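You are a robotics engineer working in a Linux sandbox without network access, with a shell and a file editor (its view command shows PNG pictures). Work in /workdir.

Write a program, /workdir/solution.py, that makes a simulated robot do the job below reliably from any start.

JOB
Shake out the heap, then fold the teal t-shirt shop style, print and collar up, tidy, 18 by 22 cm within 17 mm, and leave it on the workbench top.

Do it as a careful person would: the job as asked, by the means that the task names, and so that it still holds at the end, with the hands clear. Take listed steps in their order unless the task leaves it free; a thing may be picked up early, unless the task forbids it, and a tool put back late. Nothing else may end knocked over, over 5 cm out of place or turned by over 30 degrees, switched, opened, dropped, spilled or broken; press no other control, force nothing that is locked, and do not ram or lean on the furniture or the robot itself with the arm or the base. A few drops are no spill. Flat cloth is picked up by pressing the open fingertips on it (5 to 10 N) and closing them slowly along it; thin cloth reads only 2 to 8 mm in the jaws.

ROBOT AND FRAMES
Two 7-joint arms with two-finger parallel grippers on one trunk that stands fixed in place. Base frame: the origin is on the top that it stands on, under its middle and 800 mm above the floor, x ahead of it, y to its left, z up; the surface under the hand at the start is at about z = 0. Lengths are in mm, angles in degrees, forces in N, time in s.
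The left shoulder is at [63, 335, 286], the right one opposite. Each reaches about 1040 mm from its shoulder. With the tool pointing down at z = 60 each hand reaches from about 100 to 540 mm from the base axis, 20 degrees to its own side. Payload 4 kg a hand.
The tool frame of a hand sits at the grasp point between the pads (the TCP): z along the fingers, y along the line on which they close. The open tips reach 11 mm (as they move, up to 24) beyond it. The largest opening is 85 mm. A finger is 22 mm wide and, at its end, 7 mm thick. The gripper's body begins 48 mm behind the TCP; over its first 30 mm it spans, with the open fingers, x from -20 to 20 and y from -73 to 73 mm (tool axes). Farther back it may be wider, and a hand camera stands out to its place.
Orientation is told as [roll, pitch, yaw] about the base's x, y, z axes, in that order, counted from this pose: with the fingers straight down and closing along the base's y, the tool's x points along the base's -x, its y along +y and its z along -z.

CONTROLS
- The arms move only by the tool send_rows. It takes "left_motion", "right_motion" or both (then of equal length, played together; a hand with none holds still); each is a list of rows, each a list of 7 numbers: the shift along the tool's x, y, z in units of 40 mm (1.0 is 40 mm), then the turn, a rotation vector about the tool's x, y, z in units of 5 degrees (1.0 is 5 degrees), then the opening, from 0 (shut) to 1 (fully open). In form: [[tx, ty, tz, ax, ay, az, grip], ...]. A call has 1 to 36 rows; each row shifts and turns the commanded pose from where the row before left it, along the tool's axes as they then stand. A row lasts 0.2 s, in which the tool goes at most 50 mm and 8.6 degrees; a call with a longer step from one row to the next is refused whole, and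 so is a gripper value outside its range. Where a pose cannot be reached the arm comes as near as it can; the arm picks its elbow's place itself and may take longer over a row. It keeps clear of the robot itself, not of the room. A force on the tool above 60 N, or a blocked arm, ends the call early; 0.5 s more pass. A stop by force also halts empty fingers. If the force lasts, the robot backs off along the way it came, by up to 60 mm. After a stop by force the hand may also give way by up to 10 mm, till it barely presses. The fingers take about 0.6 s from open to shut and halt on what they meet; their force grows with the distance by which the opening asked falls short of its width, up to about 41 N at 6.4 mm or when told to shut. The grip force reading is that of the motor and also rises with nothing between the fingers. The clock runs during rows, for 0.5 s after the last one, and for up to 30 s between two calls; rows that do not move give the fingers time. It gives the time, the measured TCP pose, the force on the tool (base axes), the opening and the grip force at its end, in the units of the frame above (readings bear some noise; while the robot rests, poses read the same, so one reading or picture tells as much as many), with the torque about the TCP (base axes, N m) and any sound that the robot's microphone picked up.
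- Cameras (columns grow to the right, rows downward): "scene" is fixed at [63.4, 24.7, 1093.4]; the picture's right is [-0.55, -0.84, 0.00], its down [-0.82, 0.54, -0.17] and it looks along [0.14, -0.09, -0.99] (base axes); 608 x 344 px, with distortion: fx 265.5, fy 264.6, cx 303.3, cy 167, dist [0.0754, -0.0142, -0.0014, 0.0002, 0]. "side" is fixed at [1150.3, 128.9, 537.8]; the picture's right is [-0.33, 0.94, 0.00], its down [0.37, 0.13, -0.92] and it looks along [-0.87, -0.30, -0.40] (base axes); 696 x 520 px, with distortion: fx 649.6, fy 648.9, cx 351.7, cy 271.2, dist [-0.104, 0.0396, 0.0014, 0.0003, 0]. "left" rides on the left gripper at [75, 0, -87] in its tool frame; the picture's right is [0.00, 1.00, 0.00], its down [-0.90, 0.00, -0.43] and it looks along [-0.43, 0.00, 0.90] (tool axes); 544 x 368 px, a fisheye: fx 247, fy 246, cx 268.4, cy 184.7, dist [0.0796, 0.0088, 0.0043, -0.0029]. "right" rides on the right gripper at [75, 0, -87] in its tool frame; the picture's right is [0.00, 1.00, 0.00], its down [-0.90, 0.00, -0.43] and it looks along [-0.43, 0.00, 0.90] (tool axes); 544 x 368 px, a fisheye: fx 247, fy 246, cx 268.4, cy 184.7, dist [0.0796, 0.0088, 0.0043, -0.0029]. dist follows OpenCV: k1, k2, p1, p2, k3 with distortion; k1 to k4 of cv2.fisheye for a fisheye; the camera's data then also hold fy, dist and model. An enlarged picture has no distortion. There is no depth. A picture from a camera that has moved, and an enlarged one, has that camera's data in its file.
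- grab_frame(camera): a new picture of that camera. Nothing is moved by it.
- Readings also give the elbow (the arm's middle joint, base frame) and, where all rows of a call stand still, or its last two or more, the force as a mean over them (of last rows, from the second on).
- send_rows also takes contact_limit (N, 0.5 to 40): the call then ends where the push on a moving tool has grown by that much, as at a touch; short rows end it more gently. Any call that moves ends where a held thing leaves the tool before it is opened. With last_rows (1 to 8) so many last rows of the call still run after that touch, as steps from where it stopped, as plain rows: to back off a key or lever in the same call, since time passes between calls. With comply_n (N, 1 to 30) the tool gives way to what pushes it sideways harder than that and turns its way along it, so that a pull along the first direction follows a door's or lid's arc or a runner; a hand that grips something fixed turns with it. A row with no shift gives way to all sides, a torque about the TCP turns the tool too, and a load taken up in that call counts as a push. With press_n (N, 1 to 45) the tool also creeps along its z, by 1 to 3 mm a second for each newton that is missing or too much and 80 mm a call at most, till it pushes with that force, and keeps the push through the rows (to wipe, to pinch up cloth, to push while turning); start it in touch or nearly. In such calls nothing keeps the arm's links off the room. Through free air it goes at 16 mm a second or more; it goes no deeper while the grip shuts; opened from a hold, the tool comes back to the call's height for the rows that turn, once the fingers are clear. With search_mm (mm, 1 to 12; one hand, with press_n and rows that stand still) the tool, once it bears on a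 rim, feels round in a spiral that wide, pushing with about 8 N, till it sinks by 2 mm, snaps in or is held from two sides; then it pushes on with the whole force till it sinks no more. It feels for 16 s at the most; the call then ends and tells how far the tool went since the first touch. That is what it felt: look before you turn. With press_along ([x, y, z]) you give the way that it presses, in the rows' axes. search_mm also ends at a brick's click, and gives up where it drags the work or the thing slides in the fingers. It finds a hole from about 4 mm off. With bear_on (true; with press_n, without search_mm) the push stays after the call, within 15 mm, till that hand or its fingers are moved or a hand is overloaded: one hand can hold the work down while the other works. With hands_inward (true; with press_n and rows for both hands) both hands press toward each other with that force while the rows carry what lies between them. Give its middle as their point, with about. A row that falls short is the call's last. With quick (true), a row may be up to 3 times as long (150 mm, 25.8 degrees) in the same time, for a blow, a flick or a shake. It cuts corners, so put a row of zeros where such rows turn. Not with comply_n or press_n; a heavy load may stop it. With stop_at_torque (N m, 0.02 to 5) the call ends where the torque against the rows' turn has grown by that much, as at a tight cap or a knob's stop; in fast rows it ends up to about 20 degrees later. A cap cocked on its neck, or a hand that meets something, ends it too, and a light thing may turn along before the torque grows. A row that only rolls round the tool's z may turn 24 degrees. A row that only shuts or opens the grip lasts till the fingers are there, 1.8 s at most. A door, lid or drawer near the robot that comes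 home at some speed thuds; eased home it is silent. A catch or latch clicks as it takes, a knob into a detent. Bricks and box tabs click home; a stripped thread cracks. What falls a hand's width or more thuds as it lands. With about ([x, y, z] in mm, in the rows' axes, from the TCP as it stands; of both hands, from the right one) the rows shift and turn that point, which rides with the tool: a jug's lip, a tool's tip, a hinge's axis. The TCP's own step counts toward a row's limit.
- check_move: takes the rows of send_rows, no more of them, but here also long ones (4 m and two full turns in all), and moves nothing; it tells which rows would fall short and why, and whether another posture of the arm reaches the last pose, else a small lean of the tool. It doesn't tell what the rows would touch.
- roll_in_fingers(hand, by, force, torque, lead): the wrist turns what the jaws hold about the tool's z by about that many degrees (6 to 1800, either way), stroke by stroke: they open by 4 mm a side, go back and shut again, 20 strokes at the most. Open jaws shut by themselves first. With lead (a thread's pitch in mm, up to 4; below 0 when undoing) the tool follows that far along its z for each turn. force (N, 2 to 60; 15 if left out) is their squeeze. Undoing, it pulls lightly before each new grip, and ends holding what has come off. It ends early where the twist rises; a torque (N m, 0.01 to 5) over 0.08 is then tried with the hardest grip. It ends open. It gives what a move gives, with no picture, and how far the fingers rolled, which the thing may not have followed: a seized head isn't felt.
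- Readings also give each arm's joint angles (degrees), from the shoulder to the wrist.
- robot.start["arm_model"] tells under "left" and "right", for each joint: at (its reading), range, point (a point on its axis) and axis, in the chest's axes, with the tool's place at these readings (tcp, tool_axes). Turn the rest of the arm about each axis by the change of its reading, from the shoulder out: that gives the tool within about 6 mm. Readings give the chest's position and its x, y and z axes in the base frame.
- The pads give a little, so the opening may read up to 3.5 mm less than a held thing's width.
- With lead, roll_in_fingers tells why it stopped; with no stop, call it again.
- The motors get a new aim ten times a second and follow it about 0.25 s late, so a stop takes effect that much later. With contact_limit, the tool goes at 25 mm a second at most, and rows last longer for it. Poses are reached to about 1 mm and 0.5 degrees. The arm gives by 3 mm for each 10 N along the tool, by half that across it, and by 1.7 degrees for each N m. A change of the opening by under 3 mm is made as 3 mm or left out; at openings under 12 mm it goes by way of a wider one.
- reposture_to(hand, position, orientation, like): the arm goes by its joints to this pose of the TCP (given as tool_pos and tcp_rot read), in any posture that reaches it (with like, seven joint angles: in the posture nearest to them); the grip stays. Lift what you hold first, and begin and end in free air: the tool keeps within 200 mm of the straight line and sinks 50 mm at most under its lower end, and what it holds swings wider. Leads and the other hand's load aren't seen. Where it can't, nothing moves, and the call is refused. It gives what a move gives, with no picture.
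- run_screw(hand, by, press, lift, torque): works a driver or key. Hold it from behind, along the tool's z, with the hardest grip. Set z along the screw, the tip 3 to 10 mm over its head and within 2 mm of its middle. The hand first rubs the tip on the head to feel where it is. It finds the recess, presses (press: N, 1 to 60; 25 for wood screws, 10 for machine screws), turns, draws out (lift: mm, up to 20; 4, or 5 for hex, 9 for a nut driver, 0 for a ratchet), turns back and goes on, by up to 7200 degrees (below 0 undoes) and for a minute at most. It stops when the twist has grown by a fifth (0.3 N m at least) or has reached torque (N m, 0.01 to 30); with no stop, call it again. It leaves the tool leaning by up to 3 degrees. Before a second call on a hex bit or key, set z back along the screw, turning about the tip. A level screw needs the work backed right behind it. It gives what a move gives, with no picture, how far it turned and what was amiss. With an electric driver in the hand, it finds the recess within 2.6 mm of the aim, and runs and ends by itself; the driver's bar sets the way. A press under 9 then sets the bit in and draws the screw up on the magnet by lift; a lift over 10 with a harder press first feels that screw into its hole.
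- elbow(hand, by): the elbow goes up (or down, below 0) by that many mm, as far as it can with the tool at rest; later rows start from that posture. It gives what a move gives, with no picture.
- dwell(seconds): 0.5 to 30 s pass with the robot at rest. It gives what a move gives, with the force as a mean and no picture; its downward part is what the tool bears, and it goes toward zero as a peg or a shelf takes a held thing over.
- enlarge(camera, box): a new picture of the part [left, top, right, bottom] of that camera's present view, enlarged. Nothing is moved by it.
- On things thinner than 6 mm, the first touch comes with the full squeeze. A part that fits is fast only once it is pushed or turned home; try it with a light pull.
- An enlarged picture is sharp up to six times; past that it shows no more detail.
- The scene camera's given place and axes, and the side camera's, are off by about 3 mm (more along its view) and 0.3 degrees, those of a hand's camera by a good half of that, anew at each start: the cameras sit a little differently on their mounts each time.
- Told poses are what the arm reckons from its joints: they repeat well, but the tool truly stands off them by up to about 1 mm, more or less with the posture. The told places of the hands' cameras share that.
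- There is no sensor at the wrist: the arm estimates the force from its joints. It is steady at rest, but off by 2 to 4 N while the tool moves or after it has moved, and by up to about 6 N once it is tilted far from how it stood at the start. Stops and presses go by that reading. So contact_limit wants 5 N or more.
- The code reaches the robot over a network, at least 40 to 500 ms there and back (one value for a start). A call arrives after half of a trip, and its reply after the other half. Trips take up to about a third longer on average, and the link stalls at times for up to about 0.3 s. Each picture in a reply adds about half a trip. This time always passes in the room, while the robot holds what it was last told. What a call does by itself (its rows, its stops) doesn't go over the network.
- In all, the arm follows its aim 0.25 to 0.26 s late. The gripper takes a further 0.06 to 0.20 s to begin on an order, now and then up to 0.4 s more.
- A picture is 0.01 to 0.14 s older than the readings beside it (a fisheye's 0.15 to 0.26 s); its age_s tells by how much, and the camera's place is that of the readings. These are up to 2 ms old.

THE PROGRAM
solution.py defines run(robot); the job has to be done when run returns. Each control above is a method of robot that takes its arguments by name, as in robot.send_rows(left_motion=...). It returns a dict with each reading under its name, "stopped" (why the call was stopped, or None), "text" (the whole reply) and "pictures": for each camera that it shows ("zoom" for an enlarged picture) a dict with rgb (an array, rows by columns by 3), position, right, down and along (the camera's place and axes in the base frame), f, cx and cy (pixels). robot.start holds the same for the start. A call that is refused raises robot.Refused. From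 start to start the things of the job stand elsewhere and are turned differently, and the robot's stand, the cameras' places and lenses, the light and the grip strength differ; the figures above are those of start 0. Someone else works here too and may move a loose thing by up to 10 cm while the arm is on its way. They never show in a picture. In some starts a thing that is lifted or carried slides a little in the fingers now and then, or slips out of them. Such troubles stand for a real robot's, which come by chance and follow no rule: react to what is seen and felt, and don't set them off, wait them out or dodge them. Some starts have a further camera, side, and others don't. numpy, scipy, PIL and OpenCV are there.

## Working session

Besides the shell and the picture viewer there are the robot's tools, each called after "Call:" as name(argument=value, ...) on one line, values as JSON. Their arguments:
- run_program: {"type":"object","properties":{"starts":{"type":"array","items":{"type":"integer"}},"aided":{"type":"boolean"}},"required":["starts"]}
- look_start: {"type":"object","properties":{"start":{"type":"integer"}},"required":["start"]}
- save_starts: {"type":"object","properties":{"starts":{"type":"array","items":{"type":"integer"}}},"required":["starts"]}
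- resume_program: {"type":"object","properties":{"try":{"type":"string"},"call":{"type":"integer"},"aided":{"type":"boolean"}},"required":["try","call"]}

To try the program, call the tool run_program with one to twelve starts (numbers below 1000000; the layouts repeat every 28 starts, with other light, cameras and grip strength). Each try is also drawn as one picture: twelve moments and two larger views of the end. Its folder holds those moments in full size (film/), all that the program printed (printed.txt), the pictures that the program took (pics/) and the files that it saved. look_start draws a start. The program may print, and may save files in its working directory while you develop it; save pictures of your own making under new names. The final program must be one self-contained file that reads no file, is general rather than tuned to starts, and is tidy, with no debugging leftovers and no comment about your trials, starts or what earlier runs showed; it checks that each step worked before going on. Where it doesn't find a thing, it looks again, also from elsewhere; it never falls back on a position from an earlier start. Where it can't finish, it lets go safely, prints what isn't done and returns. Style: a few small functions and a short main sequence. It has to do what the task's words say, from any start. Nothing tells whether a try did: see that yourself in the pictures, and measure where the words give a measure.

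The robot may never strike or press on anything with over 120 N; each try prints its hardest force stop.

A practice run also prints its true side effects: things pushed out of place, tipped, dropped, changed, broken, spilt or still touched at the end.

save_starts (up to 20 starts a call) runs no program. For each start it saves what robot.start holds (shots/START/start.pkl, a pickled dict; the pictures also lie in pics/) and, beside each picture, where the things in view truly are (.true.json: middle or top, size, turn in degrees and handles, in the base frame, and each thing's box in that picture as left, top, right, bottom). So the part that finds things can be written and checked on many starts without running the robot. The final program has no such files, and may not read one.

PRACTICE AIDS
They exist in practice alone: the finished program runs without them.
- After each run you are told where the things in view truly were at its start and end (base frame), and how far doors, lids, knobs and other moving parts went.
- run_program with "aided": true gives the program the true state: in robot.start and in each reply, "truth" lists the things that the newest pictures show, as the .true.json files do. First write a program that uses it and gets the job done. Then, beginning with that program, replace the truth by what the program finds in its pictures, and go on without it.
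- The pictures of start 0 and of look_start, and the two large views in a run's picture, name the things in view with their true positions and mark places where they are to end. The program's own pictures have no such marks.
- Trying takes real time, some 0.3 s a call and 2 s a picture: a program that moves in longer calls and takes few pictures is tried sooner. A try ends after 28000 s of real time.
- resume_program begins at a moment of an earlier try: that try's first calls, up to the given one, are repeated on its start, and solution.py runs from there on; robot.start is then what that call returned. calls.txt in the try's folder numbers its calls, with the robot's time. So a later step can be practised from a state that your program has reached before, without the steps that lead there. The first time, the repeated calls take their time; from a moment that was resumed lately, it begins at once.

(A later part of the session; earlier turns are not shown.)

View /workdir/v/scenes0.png

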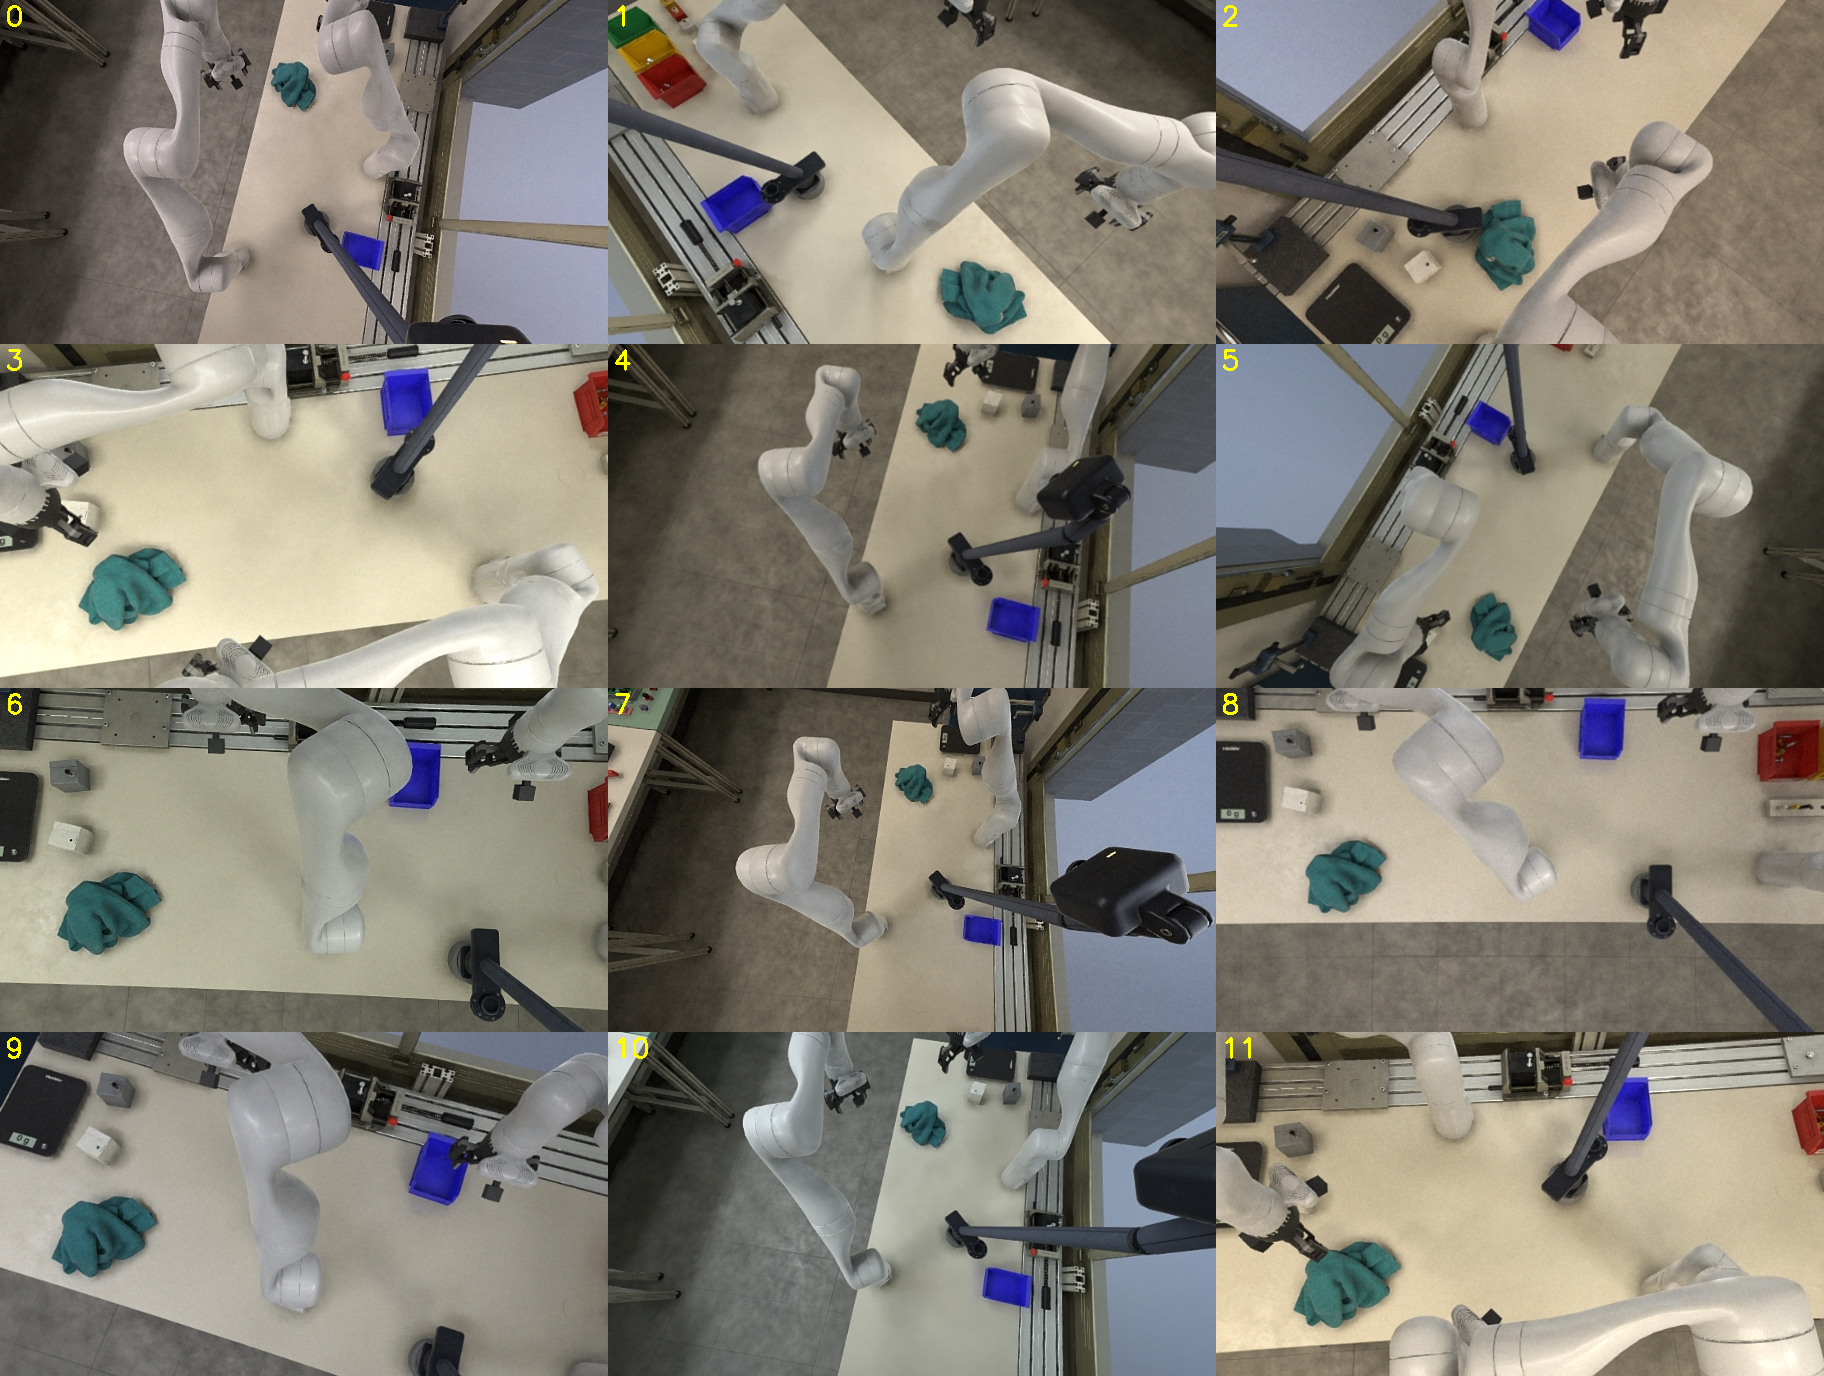

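View /workdir/v/scenes1.png

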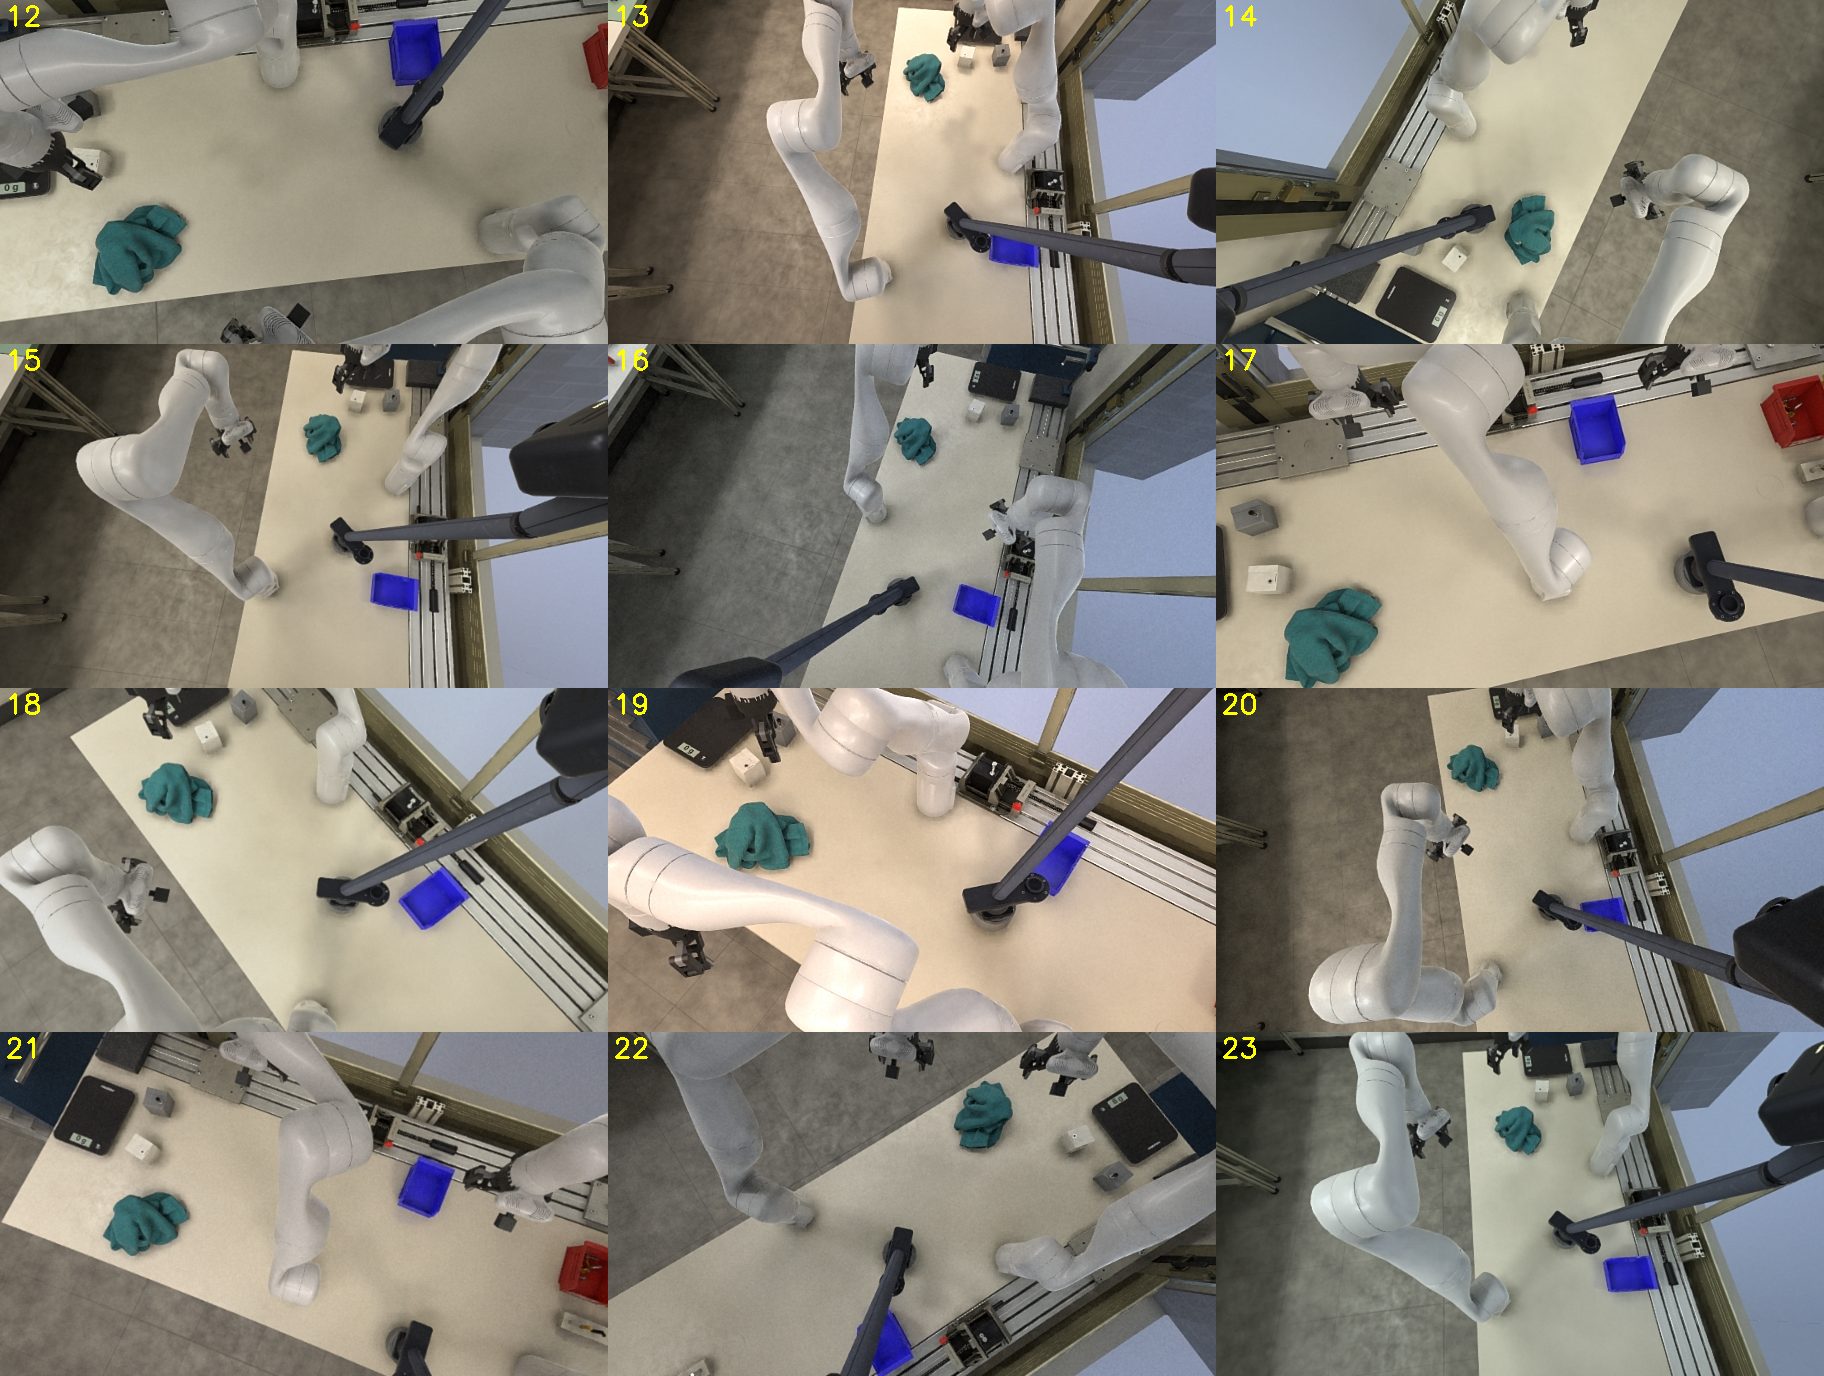

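View /workdir/v/scenes2.png

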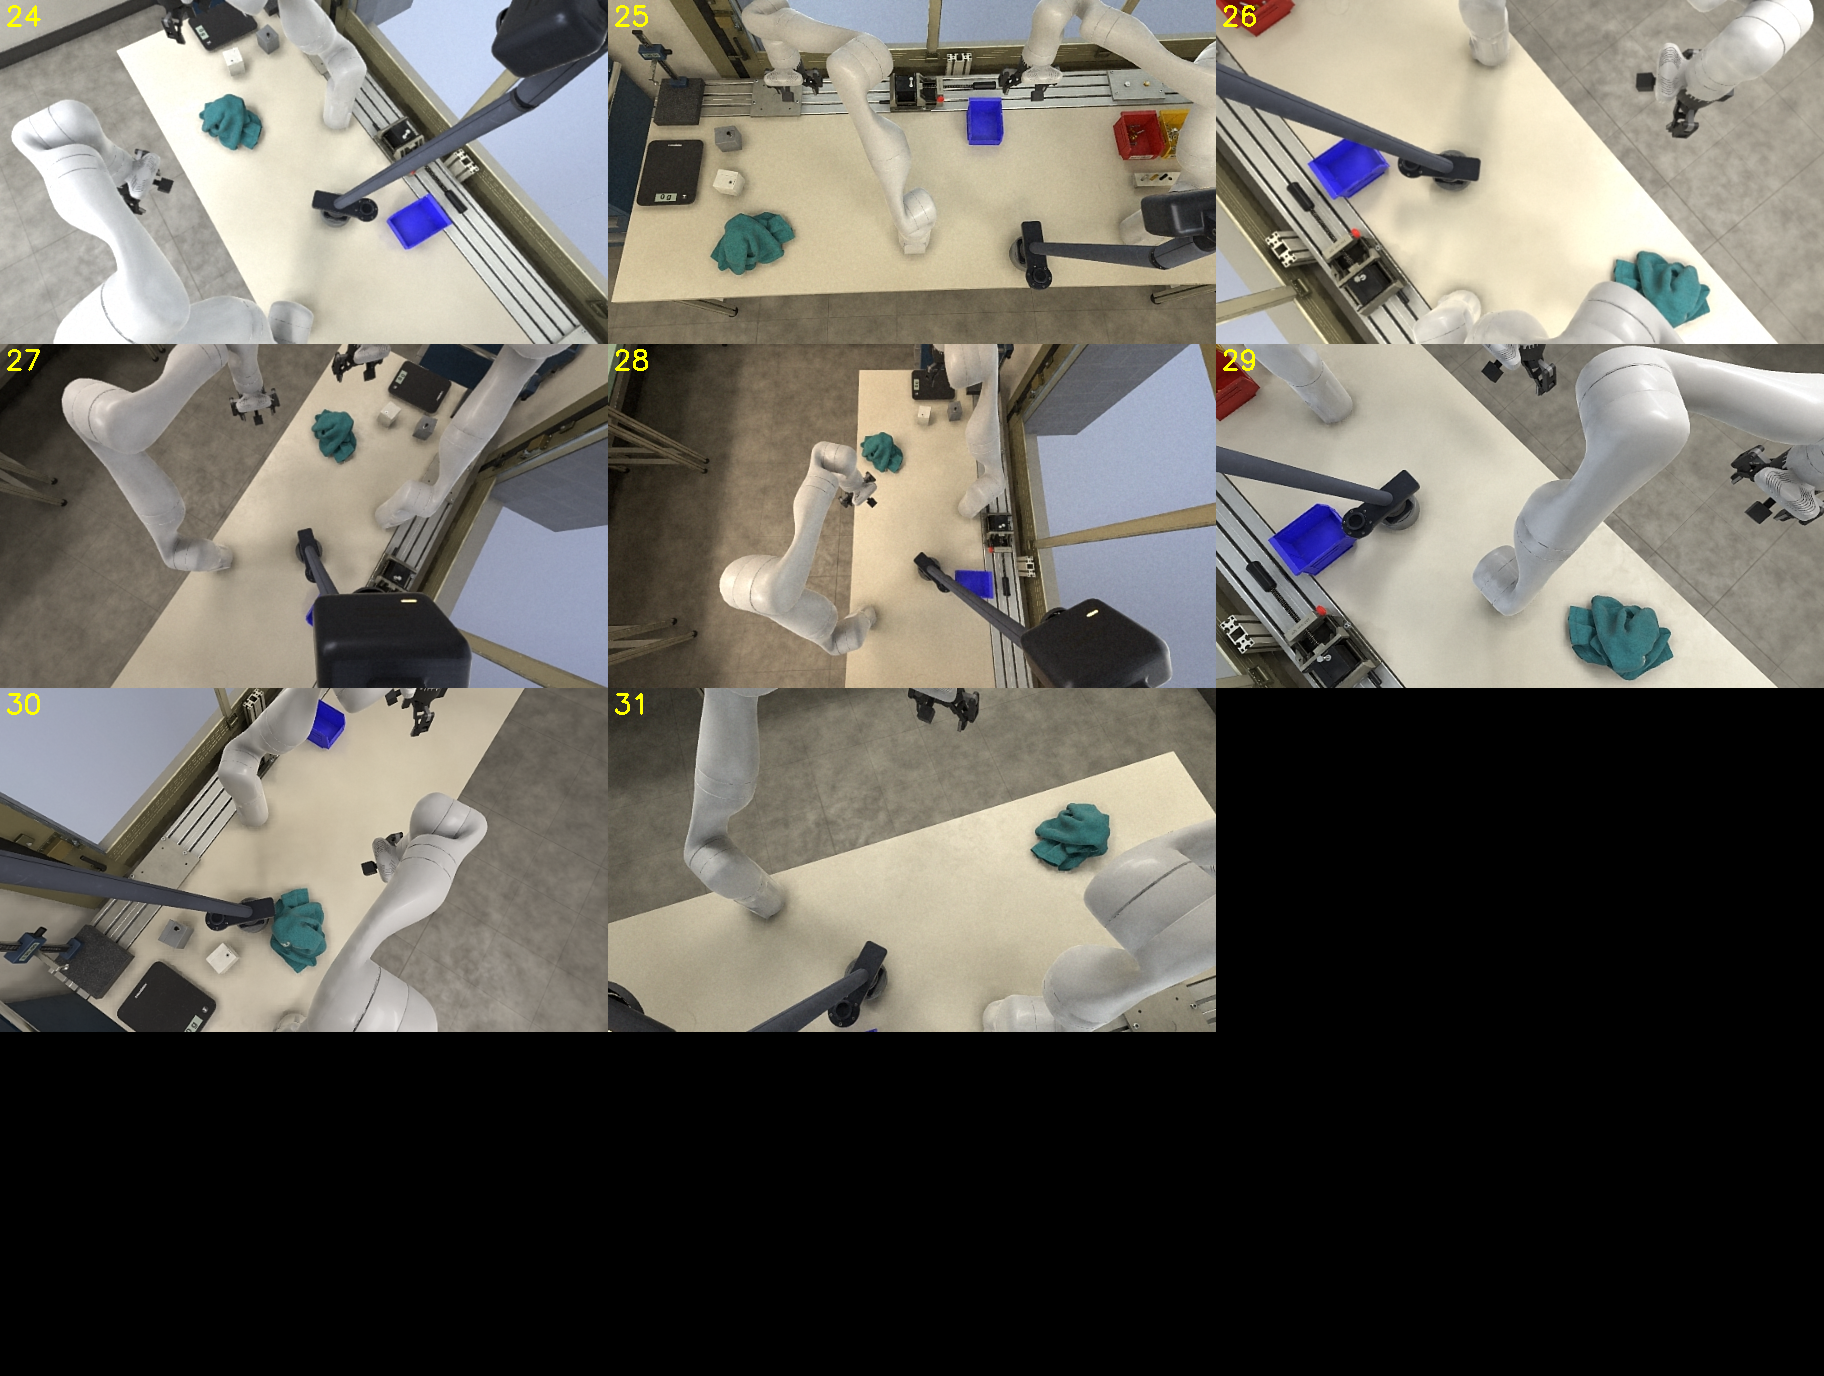

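```bash
cd /workdir; cat > dev/m1.py <<'E'
import pickle, numpy as np, cv2, json, glob
for i in range(32):
    th={}
    for f in glob.glob(f'shots/{i}/pics/*.true.json'):
        for t in json.load(open(f))['things']:
            th[(t['name'],tuple(t.get('centre',t.get('top'))))]=t
    print('---',i)
    for k,t in th.items():
        if 'shirt' in k[0]: print('  ',k,t['top_z'],t['lies_open'])
        elif 'top' in t: print('  ',k,t['size'],t['yaw'])
    print('     ', '; '.join(f"{k[0]} {[int(x) for x in k[1]]}" for k,t in th.items() if 'shirt' not in k[0] and 'top' not in t))
E
python3 dev/m1.py
```

```text
--- 0
   ('workbench top', (11.0, -46.0, 0.0)) [1960.0, 720.0] 135.0
   ('teal t-shirt', (549.0, -244.0, 32.0)) 111.0 0.21
      test block [527, -520, 34]; short bolt [425, -623, 70]; bench scale tare button [646, -588, 19]; test block [435, -640, 34]; bench scale [624, -688, 9]
--- 1
   ('workbench top', (-25.0, -40.0, 0.0)) [1960.0, 720.0] 90.0
   ('teal t-shirt', (169.0, -573.0, 32.0)) 111.0 0.21
      
--- 2
   ('workbench top', (378.0, 414.0, 0.0)) [1960.0, 720.0] 45.0
   ('teal t-shirt', (123.0, -67.0, 32.0)) 111.0 0.21
      parts bin [339, 596, 38]; vise release button [182, 557, 48]
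--- 3
   ('workbench top', (11.0, -46.0, 0.0)) [1960.0, 720.0] 135.0
   ('teal t-shirt', (582.0, -325.0, 32.0)) 111.0 0.21
      test block [527, -520, 34]; short bolt [425, -623, 70]; bench scale tare button [646, -588, 19]; test block [435, -640, 34]; bench scale [624, -688, 9]
--- 4
   ('workbench top', (-60.0, 25.0, 0.0)) [1960.0, 720.0] 135.0
   ('teal t-shirt', (496.0, -242.0, 32.0)) 111.0 0.2
      test block [456, -449, 34]; short bolt [355, -553, 70]; bench scale tare button [576, -518, 19]; test block [364, -569, 34]; bench scale [554, -617, 9]
--- 5
   ('workbench top', (11.0, -46.0, 0.0)) [1960.0, 720.0] 135.0
   ('teal t-shirt', (586.0, -296.0, 32.0)) 111.0 0.21
      test block [527, -520, 34]; short bolt [425, -623, 70]; test block [435, -640, 34]; bench scale tare button [646, -588, 19]; bench scale [624, -688, 9]; sash bolt [192, -790, 236]
--- 6
   ('workbench top', (275.0, 240.0, 0.0)) [1960.0, 720.0] -90.0
   ('teal t-shirt', (77.0, 850.0, 32.0)) 111.0 0.21
      parts bin [432, 139, 38]; long bolt [555, 374, 89]; test block [563, 391, 43]; vise handle [564, 164, 47]; vise jaw [564, 346, 33]; vise release button [516, 277, 48]; sash bolt [673, 894, 236]; parts bin [364, -340, 38]; short bolt [390, 942, 70]; medium bolt [352, -326, 8]
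--- 7
   ('workbench top', (-60.0, 25.0, 0.0)) [1960.0, 720.0] 135.0
   ('teal t-shirt', (511.0, -254.0, 32.0)) 111.0 0.21
      test block [456, -449, 34]; short bolt [355, -553, 70]; bench scale tare button [576, -518, 19]; test block [364, -569, 34]; bench scale [554, -617, 9]
--- 8
   ('workbench top', (275.0, 240.0, 0.0)) [1960.0, 720.0] -90.0
   ('teal t-shirt', (39.0, 843.0, 32.0)) 111.0 0.2
      parts bin [432, 139, 38]; long bolt [555, 374, 89]; vise handle [564, 164, 47]; sash bolt [673, 894, 236]; test block [563, 391, 43]; short bolt [390, 942, 70]; vise release button [516, 277, 48]; vise jaw [564, 346, 33]; test block [395, 960, 34]; sash lever [670, 920, 117]; test block [245, 940, 34]; parts bin [364, -340, 38]
--- 9
   ('workbench top', (275.0, 190.0, 0.0)) [1960.0, 720.0] -90.0
   ('teal t-shirt', (47.0, 808.0, 32.0)) 111.0 0.21
      parts bin [432, 89, 38]; vise handle [564, 114, 47]; vise release button [516, 227, 48]; long bolt [555, 324, 89]; vise jaw [564, 296, 33]; test block [563, 341, 43]; sash bolt [673, 844, 236]; short bolt [390, 892, 70]; test block [395, 910, 34]; sash lever [670, 870, 117]
--- 10
   ('workbench top', (-60.0, 25.0, 0.0)) [1960.0, 720.0] 135.0
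   ('teal t-shirt', (481.0, -174.0, 32.0)) 111.0 0.21
      test block [456, -449, 34]; short bolt [355, -553, 70]; bench scale tare button [576, -518, 19]; test block [364, -569, 34]; bench scale [554, -617, 9]
--- 11
   ('workbench top', (-60.0, 25.0, 0.0)) [1960.0, 720.0] 135.0
   ('teal t-shirt', (519.0, -224.0, 32.0)) 111.0 0.21
      test block [456, -449, 34]; bench scale tare button [576, -518, 19]; short bolt [355, -553, 70]; test block [364, -569, 34]; bench scale [554, -617, 9]
--- 12
   ('workbench top', (11.0, -46.0, 0.0)) [1960.0, 720.0] 135.0
   ('teal t-shirt', (614.0, -310.0, 32.0)) 111.0 0.21
      test block [527, -520, 34]; short bolt [425, -623, 70]; test block [435, -640, 34]; bench scale tare button [646, -588, 19]; bench scale [624, -688, 9]
--- 13
   ('workbench top', (11.0, -46.0, 0.0)) [1960.0, 720.0] 135.0
   ('teal t-shirt', (580.0, -326.0, 32.0)) 111.0 0.2
      test block [527, -520, 34]; short bolt [425, -623, 70]; test block [435, -640, 34]; bench scale tare button [646, -588, 19]; bench scale [624, -688, 9]
--- 14
   ('workbench top', (378.0, 414.0, 0.0)) [1960.0, 720.0] 45.0
   ('teal t-shirt', (164.0, -96.0, 32.0)) 111.0 0.21
      parts bin [339, 596, 38]; vise release button [182, 557, 48]; vise handle [227, 671, 47]; long bolt [86, 517, 89]; vise jaw [99, 543, 33]; test block [68, 510, 43]
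--- 15
   ('workbench top', (-60.0, 25.0, 0.0)) [1960.0, 720.0] 135.0
   ('teal t-shirt', (419.0, -230.0, 32.0)) 111.0 0.21
      test block [456, -449, 34]; short bolt [355, -553, 70]; test block [364, -569, 34]; bench scale tare button [576, -518, 19]
--- 16
   ('workbench top', (187.0, 11.0, 0.0)) [1960.0, 720.0] -135.0
   ('teal t-shirt', (368.0, 545.0, 32.0)) 111.0 0.21
      long bolt [480, -93, 89]; vise release button [384, -133, 48]; test block [498, -86, 43]; vise jaw [467, -119, 33]; parts bin [227, -172, 38]; vise handle [338, -247, 47]; test block [661, 527, 34]; bench scale tare button [730, 646, 19]; short bolt [765, 426, 70]
--- 17
   ('workbench top', (225.0, 240.0, 0.0)) [1960.0, 720.0] -90.0
   ('teal t-shirt', (46.0, 836.0, 32.0)) 111.0 0.21
      parts bin [382, 139, 38]; vise handle [514, 164, 47]; long bolt [505, 374, 89]; vise release button [466, 277, 48]; test block [513, 391, 43]; sash bolt [623, 894, 236]; vise jaw [514, 346, 33]; short bolt [340, 942, 70]; sash lever [620, 920, 117]; test block [345, 960, 34]; parts bin [314, -340, 38]; short bolt [344, -347, 8]; medium bolt [364, -352, 8]; medium bolt [341, -363, 10]
--- 18
   ('workbench top', (-60.0, 25.0, 0.0)) [1960.0, 720.0] 135.0
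   ('teal t-shirt', (528.0, -258.0, 32.0)) 111.0 0.21
      test block [456, -449, 34]; short bolt [355, -553, 70]; bench scale tare button [576, -518, 19]; test block [364, -569, 34]
--- 19
   ('workbench top', (11.0, -46.0, 0.0)) [1960.0, 720.0] 135.0
   ('teal t-shirt', (513.0, -303.0, 32.0)) 111.0 0.21
      test block [527, -520, 34]; short bolt [425, -623, 70]; test block [435, -640, 34]; bench scale tare button [646, -588, 19]
--- 20
   ('workbench top', (11.0, -46.0, 0.0)) [1960.0, 720.0] 135.0
   ('teal t-shirt', (586.0, -309.0, 32.0)) 111.0 0.2
      test block [527, -520, 34]; short bolt [425, -623, 70]; test block [435, -640, 34]; bench scale tare button [646, -588, 19]; bench scale [624, -688, 9]; sash bolt [192, -790, 236]
--- 21
   ('workbench top', (275.0, 190.0, 0.0)) [1960.0, 720.0] -90.0
   ('teal t-shirt', (52.0, 805.0, 32.0)) 111.0 0.2
      parts bin [432, 89, 38]; long bolt [555, 324, 89]; vise handle [564, 114, 47]; sash bolt [673, 844, 236]; test block [563, 341, 43]; vise release button [516, 227, 48]; vise jaw [564, 296, 33]; short bolt [390, 892, 70]; sash lever [670, 870, 117]
--- 22
   ('teal t-shirt', (488.0, -166.0, 32.0)) 111.0 0.21
      test block [456, -449, 34]; short bolt [355, -553, 70]; bench scale tare button [576, -518, 19]; test block [364, -569, 34]
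--- 23
   ('workbench top', (-60.0, 25.0, 0.0)) [1960.0, 720.0] 135.0
   ('teal t-shirt', (423.0, -245.0, 32.0)) 111.0 0.21
      test block [456, -449, 34]; short bolt [355, -553, 70]; bench scale tare button [576, -518, 19]; test block [364, -569, 34]
--- 24
   ('workbench top', (-60.0, 25.0, 0.0)) [1960.0, 720.0] 135.0
   ('teal t-shirt', (408.0, -227.0, 32.0)) 111.0 0.21
      test block [456, -449, 34]; bench scale tare button [576, -518, 19]; short bolt [355, -553, 70]; test block [364, -569, 34]; bench scale [554, -617, 9]
--- 25
   ('workbench top', (275.0, 190.0, 0.0)) [1960.0, 720.0] -90.0
   ('teal t-shirt', (64.0, 812.0, 32.0)) 111.0 0.21
      parts bin [432, 89, 38]; short bolt [390, 892, 70]; sash bolt [673, 844, 236]; vise handle [564, 114, 47]; test block [395, 910, 34]; sash lever [670, 870, 117]; vise release button [516, 227, 48]; test block [245, 890, 34]; long bolt [555, 324, 89]; test block [563, 341, 43]; vise jaw [564, 296, 33]
--- 26
   ('workbench top', (-60.0, 25.0, 0.0)) [1960.0, 720.0] 135.0
   ('teal t-shirt', (531.0, -237.0, 32.0)) 111.0 0.2
      test block [456, -449, 34]; bench scale tare button [576, -518, 19]; short bolt [355, -553, 70]; bench scale [554, -617, 9]; test block [364, -569, 34]
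--- 27
   ('teal t-shirt', (441.0, -222.0, 32.0)) 111.0 0.21
      test block [456, -449, 34]; short bolt [355, -553, 70]; bench scale tare button [576, -518, 19]; test block [364, -569, 34]
--- 28
   ('workbench top', (11.0, -46.0, 0.0)) [1960.0, 720.0] 135.0
   ('teal t-shirt', (549.0, -244.0, 32.0)) 111.0 0.21
      short bolt [425, -623, 70]; test block [527, -520, 34]; test block [435, -640, 34]; bench scale tare button [646, -588, 19]; bench scale [624, -688, 9]; gauge slider [419, -908, 202]; sash bolt [192, -790, 236]; height gauge [454, -875, 147]; sash lever [213, -806, 117]
--- 29
   ('workbench top', (-25.0, -40.0, 0.0)) [1960.0, 720.0] 90.0
   ('teal t-shirt', (169.0, -573.0, 32.0)) 111.0 0.21
      
--- 30
   ('workbench top', (378.0, 414.0, 0.0)) [1960.0, 720.0] 45.0
   ('teal t-shirt', (123.0, -67.0, 32.0)) 111.0 0.21
      parts bin [339, 596, 38]; vise release button [182, 557, 48]
--- 31
   ('workbench top', (11.0, -46.0, 0.0)) [1960.0, 720.0] 135.0
   ('teal t-shirt', (582.0, -325.0, 32.0)) 111.0 0.21
      short bolt [425, -623, 70]; test block [527, -520, 34]; test block [435, -640, 34]; bench scale tare button [646, -588, 19]; sash bolt [192, -790, 236]; bench scale [624, -688, 9]
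```

```bash
cd /workdir; cat > dev/base.py <<'E'
import time, pickle
import numpy as np, cv2
from scipy.spatial.transform import Rotation as Rot, Slerp

DOWN = np.diag([-1.0, 1.0, -1.0])
def rot_of(rpy):
    return Rot.from_euler('xyz', rpy, degrees=True).as_matrix() @ DOWN
def rpy_of(R):
    return Rot.from_matrix(R @ DOWN).as_euler('xyz', degrees=True)
def down(yaw):
    return rot_of([0, 0, yaw])

class Rig:
    def __init__(s, robot):
        s.robot = robot; s.last = dict(robot.start); s.n = 0
        s.grip = {h: float(np.clip(s.last[h + '_gripper_width'] / 85, 0, 1)) for h in ('left', 'right')}
        s.grip = {h: (0.0 if g < 0.15 else g) for h, g in s.grip.items()}
        s.t0 = time.time()
    def pos(s, h): return np.array(s.last[h + '_tool_pos'], float)
    def rot(s, h): return rot_of(s.last[h + '_tcp_rot'])
    def note(s, r, tag=''):
        s.last.update(r); s.n += 1
        print(f"[{s.n} t={r.get('time_s')} real={time.time()-s.t0:.0f}] {tag} stop={r.get('stopped')}", {k: r[k] for k in r if k.split('_')[-1] in ('pos','rot','force','width')}, list(r.get('pictures', {})))
        return r
    def rows(s, h, poses, grips):
        p, R = s.pos(h), s.rot(h); out = []
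        for (q, Q), g in zip(poses, grips):
            out.append([*(R.T @ (q - p) / 40), *(Rot.from_matrix(R.T @ Q).as_rotvec(degrees=True) / 5), float(g)])
            p, R = q, Q
        return [[float(x) for x in r] for r in out]
    def move(s, goals, step=40, turn=8, hold=0, **kw):
        """goals: hand -> list of (pos, rot or None)"""
        k = len(next(iter(goals.values())))
        cur = {h: (s.pos(h), s.rot(h)) for h in goals}; paths = {h: [] for h in goals}
        for i in range(k):
            nxt = {h: (np.array(g[i][0], float), cur[h][1] if g[i][1] is None else g[i][1]) for h, g in goals.items()}
            n = 1
            for h in goals:
                a = np.degrees(Rot.from_matrix(cur[h][1].T @ nxt[h][1]).magnitude())
                n = max(n, int(np.ceil(np.linalg.norm(nxt[h][0] - cur[h][0]) / step)), int(np.ceil(a / turn)))
            for h in goals:
                rv = Rot.from_matrix(cur[h][1].T @ nxt[h][1]).as_rotvec()
                for j in range(1, n + 1):
                    paths[h].append((cur[h][0] + (nxt[h][0] - cur[h][0]) * j / n, cur[h][1] @ Rot.from_rotvec(rv * j / n).as_matrix()))
            cur = nxt
        for h in goals: paths[h] += [paths[h][-1]] * hold
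        N = len(next(iter(paths.values())))
        for a in range(0, N, 36):
            args = {h + '_motion': s.rows(h, paths[h][a:a + 36], [s.grip[h]] * 36) for h in goals}
            r = s.note(s.robot.send_rows(**args, **kw), 'move')
            if r['stopped']: break
        return r
    def go(s, h, p, R=None, **kw): return s.move({h: [(p, R)]}, **kw)
    def set_grip(s, hands, g, n=1, **kw):
        if isinstance(hands, str): hands = [hands]
        args = {h + '_motion': [[0, 0, 0, 0, 0, 0, float(x)] for x in np.linspace(s.grip[h], g, n + 1)[1:]] for h in hands}
        for h in hands: s.grip[h] = g
        return s.note(s.robot.send_rows(**args, **kw), 'grip')
    def shot(s, cam):
        r = s.robot.grab_frame(camera=cam); s.note(r, 'shot'); return r
def shirt_truth(r):
    for t in r.get('truth', []):
        if 'shirt' in t['name']: return t
E
cat > dev/e1.py <<'E'
def run(robot):
    g = Rig(robot)
    t = shirt_truth(robot.start); print(t)
    c = np.array(t['centre'])
    r = robot.enlarge(camera='scene', box=[240, 40, 350, 130]); print({k:v for k,v in r['pictures']['zoom'].items() if k!='rgb'}, r['pictures']['zoom']['rgb'].shape); print(r['text'])
    g.go('left', [500, 150, 350])
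    r = g.go('right', [c[0], c[1], 200], down(0)); print(r['text'])
    r = g.go('right', [c[0], c[1], 60], step=30)
    g.set_grip('right', 0, 4)
    r = g.go('right', [c[0], c[1], 300]); print(shirt_truth(r))
    r = g.go('right', [c[0], c[1], 600]); print(shirt_truth(r))
    for cam in ('side', 'scene', 'left'):
        r = g.shot(cam); print(shirt_truth(r))
    g.note(robot.dwell(seconds=2))
    r = g.shot('side'); print(shirt_truth(r))
E
cat dev/base.py dev/e1.py > solution.py
```

```text
(no output)
```

Call:
run_program(starts=[0], aided=true)

```text
start 0: the program ran to its end; ended at 25 s after 12 calls; force stops 0; side effects: tee is still touched; picture: runs/003_start0/film.png
truly, at the start (base frame, mm): workbench top top [11.0, -46.0, 0.0], turned 135.0 degrees; teal t-shirt middle [549.0, -244.0, 32.0], its own corners (two of the hem, then the upper outer ends) [[594.0, -179.0, 1.0], [555.0, -241.0, 1.0], [440.0, -222.0, 1.0], [643.0, -248.0, 1.0]], the middle of its top edge [479.0, -296.0, 5.0], 21% lying open; test block middle [527.0, -520.0, 34.0], turned 123.0 degrees; short bolt middle [425.0, -623.0, 70.0], turned 143.0 degrees; bench scale tare button middle [646.0, -588.0, 19.0], slid to -0.0 (shut 0.0, open 2.0); test block middle [435.0, -640.0, 34.0], turned 143.0 degrees; bench scale middle [624.0, -688.0, 9.0], turned 135.0 degrees
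truly, at the end (base frame, mm): workbench top top [11.0, -46.0, 0.0], turned 135.0 degrees; teal t-shirt middle [550.0, -241.0, 395.0], its own corners (two of the hem, then the upper outer ends) [[570.0, -209.0, 324.0], [573.0, -244.0, 384.0], [465.0, -237.0, 322.0], [623.0, -210.0, 243.0]], the middle of its top edge [510.0, -271.0, 317.0], 12% lying open
truly, parts that move: bench scale tare button slides from 0 (shut) to 2 (open) mm: -0 at the start, -0 to -0 on the way, -0 at the end
er_width': 85.2, 'left_grip_force': 0.0, 'right_tool_pos': [548.8, -245.0, 471.8], 'right_tcp_rot': [0.1, -0.4, 0.2], 'right_force': [0.2, -1.6, -0.4], 'right_gripper_width': 11.2, 'right_grip_force': 40.5} []
{'name': 'teal t-shirt', 'centre': [550.0, -241.0, 395.0], 'corners': [[471.0, -294.0, 392.0], [626.0, -262.0, 271.0], [597.0, -165.0, 323.0], [463.0, -201.0, 384.0]], 'top_z': 495.0, 'own_corners': [[571.0, -209.0, 324.0], [573.0, -244.0, 384.0], [465.0, -238.0, 322.0], [624.0, -211.0, 244.0]], 'lies_open': 0.12, 'neck': [509.0, -272.0, 318.0]}
[7 t=None real=138] shot stop=None {} ['side']
{'name': 'teal t-shirt', 'centre': [550.0, -240.0, 395.0], 'corners': [[472.0, -293.0, 391.0], [625.0, -261.0, 271.0], [597.0, -164.0, 323.0], [463.0, -200.0, 384.0]], 'top_z': 495.0, 'own_corners': [[570.0, -208.0, 325.0], [573.0, -243.0, 384.0], [465.0, -236.0, 322.0], [622.0, -209.0, 244.0]], 'lies_open': 0.12, 'neck': [510.0, -270.0, 317.0]}
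[8 t=None real=142] shot stop=None {} ['scene']
{'name': 'teal t-shirt', 'centre': [551.0, -241.0, 395.0], 'corners': [[472.0, -293.0, 391.0], [626.0, -263.0, 271.0], [597.0, -166.0, 322.0], [463.0, -200.0, 383.0]], 'top_z': 495.0, 'own_corners': [[570.0, -209.0, 324.0], [573.0, -244.0, 384.0], [465.0, -237.0, 322.0], [624.0, -212.0, 243.0]], 'lies_open': 0.12, 'neck': [510.0, -271.0, 317.0]}
[9 t=None real=145] shot stop=None {} ['left']
{'name': 'teal t-shirt', 'centre': [551.0, -241.0, 395.0], 'corners': [[472.0, -294.0, 392.0], [626.0, -261.0, 271.0], [597.0, -164.0, 323.0], [463.0, -200.0, 383.0]], 'top_z': 495.0, 'own_corners': [[570.0, -209.0, 324.0], [573.0, -244.0, 384.0], [465.0, -238.0, 322.0], [623.0, -209.0, 243.0]], 'lies_open': 0.12, 'neck': [510.0, -271.0, 317.0]}
[10 t=24.5 real=164]  stop=None {'left_tool_pos': [499.3, 150.0, 349.6], 'left_tcp_rot': [0.1, 0.0, 0.0], 'left_force': [-2.9, 0.2, -1.4], 'left_gripper_width': 85.2, 'left_grip_force': 0.0, 'right_tool_pos': [549.2, -244.9, 471.5], 'right_tcp_rot': [0.1, -0.4, 0.2], 'right_force': [0.2, -1.9, -0.3], 'right_gripper_width': 11.2, 'right_grip_force': 40.5} []
[11 t=None real=167] shot stop=None {} ['side']
{'name': 'teal t-shirt', 'centre': [550.0, -241.0, 395.0], 'corners': [[472.0, -293.0, 391.0], [626.0, -262.0, 271.0], [597.0, -165.0, 323.0], [463.0, -200.0, 383.0]], 'top_z': 495.0, 'own_corners': [[570.0, -209.0, 324.0], [573.0, -244.0, 384.0], [465.0, -237.0, 322.0], [623.0, -211.0, 243.0]], 'lies_open': 0.12, 'neck': [510.0, -271.0, 317.0]}
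```

```bash
cd /workdir; ls
```

```text
dev
pics
runs
shots
solution.py
start0
v
```

```bash
cd /workdir; ls -R runs/003_start0; cat runs/003_start0/calls.txt | cut -c1-200; cut -c1-420 runs/003_start0/printed.txt | head -60
```

```text
runs/003_start0:
calls.txt
film
film.png
pics
printed.txt
solution.py

runs/003_start0/film:
00_0s.png
01_0s.png
02_7s.png
03_7s.png
04_16s.png
05_16s.png
06_21s.png
07_21s.png
08_21s.png
09_21s.png
10_25s.png
11_25s.png

runs/003_start0/pics:
000_left.json
000_left.png
000_right.json
000_right.png
000_scene.json
000_scene.png
000_side.json
000_side.png
001_zoom.json
001_zoom.png
010_side.json
010_side.png
012_scene.json
012_scene.png
013_left.json
013_left.png
015_side.json
015_side.png
1 0.2 s enlarge
2 2.2 s send_rows
3 4.7 s send_rows
4 7.2 s send_rows
5 15.7 s send_rows
6 18.4 s send_rows
7 20.6 s send_rows
8 20.8 s grab_frame
9 21.2 s grab_frame
10 21.6 s grab_frame
11 24.5 s dwell
12 24.7 s grab_frame
{'name': 'teal t-shirt', 'centre': [549.0, -244.0, 32.0], 'corners': [[452.0, -295.0, 2.0], [671.0, -249.0, 3.0], [651.0, -196.0, 4.0], [426.0, -209.0, 8.0]], 'top_z': 111.0, 'own_corners': [[594.0, -179.0, 1.0], [555.0, -241.0, 1.0], [440.0, -222.0, 1.0], [643.0, -248.0, 1.0]], 'lies_open': 0.21, 'neck': [479.0, -296.0, 5.0]}
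{'position': array([  63.4,   24.7, 1093.4]), 'right': array([-0.5493, -0.8357,  0.    ]), 'down': array([-0.8234,  0.5412, -0.1706]), 'along': array([ 0.1426, -0.0937, -0.9853]), 'f': 1039.4, 'cx': 336.1, 'cy': 490.0, 'age_s': 0.079} (346, 608, 3)
3.91 times; it has an f, cx and cy of its own
[1 t=2.2 real=5] move stop=None {'left_tool_pos': [499.0, 150.6, 350.0], 'left_tcp_rot': [0.0, -0.1, 0.0], 'left_force': [-2.8, 0.1, -1.3], 'left_gripper_width': 85.2, 'left_grip_force': 0.0, 'right_tool_pos': [525.8, -410.5, 260.7], 'right_tcp_rot': [0.0, 0.0, 0.0], 'right_force': [-0.1, 0.1, -0.1], 'right_gripper_width': 85.2, 'right_grip_force': 0.0} []
[2 t=4.7 real=8] move stop=None {'left_tool_pos': [499.3, 150.0, 349.7], 'left_tcp_rot': [0.1, 0.0, 0.0], 'left_force': [-2.8, 0.1, -1.4], 'left_gripper_width': 85.2, 'left_grip_force': 0.0, 'right_tool_pos': [549.0, -244.7, 200.2], 'right_tcp_rot': [0.0, 0.0, 0.0], 'right_force': [-0.5, -0.6, 1.1], 'right_gripper_width': 85.2, 'right_grip_force': 0.1} []
time_s: 4.7
left_tool_pos: [499.3, 150.0, 349.7]
left_tcp_rot: [0.1, 0.0, 0.0]
left_force: [-2.8, 0.1, -1.4]
left_torque: [-0.02, -0.71, 0.0]
left_gripper_width: 85.2
left_grip_force: 0.0
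left_joint angles: [17.1, 22.8, -8.2, 70.1, 3.2, 87.3, 155.2]
left_elbow: [217.1, 286.9, 674.1]
right_tool_pos: [549.0, -244.7, 200.2]
right_tcp_rot: [0.0, 0.0, 0.0]
right_force: [-0.5, -0.6, 1.1]
right_torque: [0.12, -0.27, 0.13]
right_gripper_width: 85.2
right_grip_force: 0.1
right_joint angles: [44.7, 41.4, 62.2, 87.0, -37.4, 74.4, -158.2]
right_elbow: [267.0, -138.1, 597.9]
right joints allow a turn about the tool's z of: [30.0, -360.0]
chest position: [0.0, 0.1, 285.9]
chest axes: [[1.0, 0.0, 0.0], [0.0, 1.0, 0.0], [0.0, 0.0, 1.0]]
[3 t=7.2 real=20] move stop=None {'left_tool_pos': [499.3, 150.0, 349.6], 'left_tcp_rot': [0.1, 0.0, 0.0], 'left_force': [-2.8, 0.1, -1.4], 'left_gripper_width': 85.2, 'left_grip_force': 0.1, 'right_tool_pos': [548.6, -243.2, 60.6], 'right_tcp_rot': [0.0, 0.0, 0.0], 'right_force': [1.1, -1.8, 0.4], 'right_gripper_width': 85.2, 'right_grip_force': 0.2} []
[4 t=15.7 real=88] grip stop=None {'left_tool_pos': [499.3, 150.0, 349.7], 'left_tcp_rot': [0.1, 0.0, 0.0], 'left_force': [-2.9, 0.1, -1.4], 'left_gripper_width': 85.2, 'left_grip_force': 0.0, 'right_tool_pos': [549.0, -243.2, 60.9], 'right_tcp_rot': [-0.2, -0.1, 0.1], 'right_force': [0.8, -2.0, 1.1], 'right_gripper_width': 11.2, 'right_grip_force': 41.1} []
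[5 t=18.4 real=114] move stop=None {'left_tool_pos': [499.2, 150.0, 349.7], 'left_tcp_rot': [0.1, 0.0, 0.0], 'left_force': [-2.9, 0.2, -1.3], 'left_gripper_width': 85.2, 'left_grip_force': 0.0, 'right_tool_pos': [549.6, -245.1, 298.9], 'right_tcp_rot': [-0.2, -0.1, 0.1], 'right_force': [1.1, -0.6, -1.1], 'right_gripper_width': 11.2, 'right_grip_force': 40.6} []
{'name': 'teal t-shirt', 'centre': [551.0, -240.0, 223.0], 'corners': [[471.0, -293.0, 219.0], [626.0, -258.0, 98.0], [598.0, -162.0, 152.0], [463.0, -199.0, 212.0]], 'top_z': 323.0, 'own_corners': [[569.0, -208.0, 152.0], [573.0, -243.0, 211.0], [464.0, -237.0, 150.0], [623.0, -206.0, 71.0]], 'lies_open': 0.12, 'neck': [509.0, -271.0, 145.0]}
[6 t=20.6 real=134] move stop=None {'left_tool_pos': [499.2, 150.0, 349.7], 'left_tcp_rot': [0.1, 0.0, 0.0], 'left_force': [-2.9, 0.1, -1.3], 'left_gripper_width': 85.2, 'left_grip_force': 0.0, 'right_tool_pos': [548.8, -245.0, 471.8], 'right_tcp_rot': [0.1, -0.4, 0.2], 'right_force': [0.2, -1.6, -0.4], 'right_gripper_width': 11.2, 'right_grip_force': 40.5} []
{'name': 'teal t-shirt', 'centre': [550.0, -241.0, 395.0], 'corners': [[471.0, -294.0, 392.0], [626.0, -262.0, 271.0], [597.0, -165.0, 323.0], [463.0, -201.0, 384.0]], 'top_z': 495.0, 'own_corners': [[571.0, -209.0, 324.0], [573.0, -244.0, 384.0], [465.0, -238.0, 322.0], [624.0, -211.0, 244.0]], 'lies_open': 0.12, 'neck': [509.0, -272.0, 318.0]}
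[7 t=None real=138] shot stop=None {} ['side']
{'name': 'teal t-shirt', 'centre': [550.0, -240.0, 395.0], 'corners': [[472.0, -293.0, 391.0], [625.0, -261.0, 271.0], [597.0, -164.0, 323.0], [463.0, -200.0, 384.0]], 'top_z': 495.0, 'own_corners': [[570.0, -208.0, 325.0], [573.0, -243.0, 384.0], [465.0, -236.0, 322.0], [622.0, -209.0, 244.0]], 'lies_open': 0.12, 'neck': [510.0, -270.0, 317.0]}
[8 t=None real=142] shot stop=None {} ['scene']
{'name': 'teal t-shirt', 'centre': [551.0, -241.0, 395.0], 'corners': [[472.0, -293.0, 391.0], [626.0, -263.0, 271.0], [597.0, -166.0, 322.0], [463.0, -200.0, 383.0]], 'top_z': 495.0, 'own_corners': [[570.0, -209.0, 324.0], [573.0, -244.0, 384.0], [465.0, -237.0, 322.0], [624.0, -212.0, 243.0]], 'lies_open': 0.12, 'neck': [510.0, -271.0, 317.0]}
[9 t=None real=145] shot stop=None {} ['left']
{'name': 'teal t-shirt', 'centre': [551.0, -241.0, 395.0], 'corners': [[472.0, -294.0, 392.0], [626.0, -261.0, 271.0], [597.0, -164.0, 323.0], [463.0, -200.0, 383.0]], 'top_z': 495.0, 'own_corners': [[570.0, -209.0, 324.0], [573.0, -244.0, 384.0], [465.0, -238.0, 322.0], [623.0, -209.0, 243.0]], 'lies_open': 0.12, 'neck': [510.0, -271.0, 317.0]}
[10 t=24.5 real=164]  stop=None {'left_tool_pos': [499.3, 150.0, 349.6], 'left_tcp_rot': [0.1, 0.0, 0.0], 'left_force': [-2.9, 0.2, -1.4], 'left_gripper_width': 85.2, 'left_grip_force': 0.0, 'right_tool_pos': [549.2, -244.9, 471.5], 'right_tcp_rot': [0.1, -0.4, 0.2], 'right_force': [0.2, -1.9, -0.3], 'right_gripper_width': 11.2, 'right_grip_force': 40.5} []
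[11 t=None real=167] shot stop=None {} ['side']
{'name': 'teal t-shirt', 'centre': [550.0, -241.0, 395.0], 'corners': [[472.0, -293.0, 391.0], [626.0, -262.0, 271.0], [597.0, -165.0, 323.0], [463.0, -200.0, 383.0]], 'top_z': 495.0, 'own_corners': [[570.0, -209.0, 324.0], [573.0, -244.0, 384.0], [465.0, -237.0, 322.0], [623.0, -211.0, 243.0]], 'lies_open': 0.12, 'neck': [510.0, -271.0, 317.0]}
```

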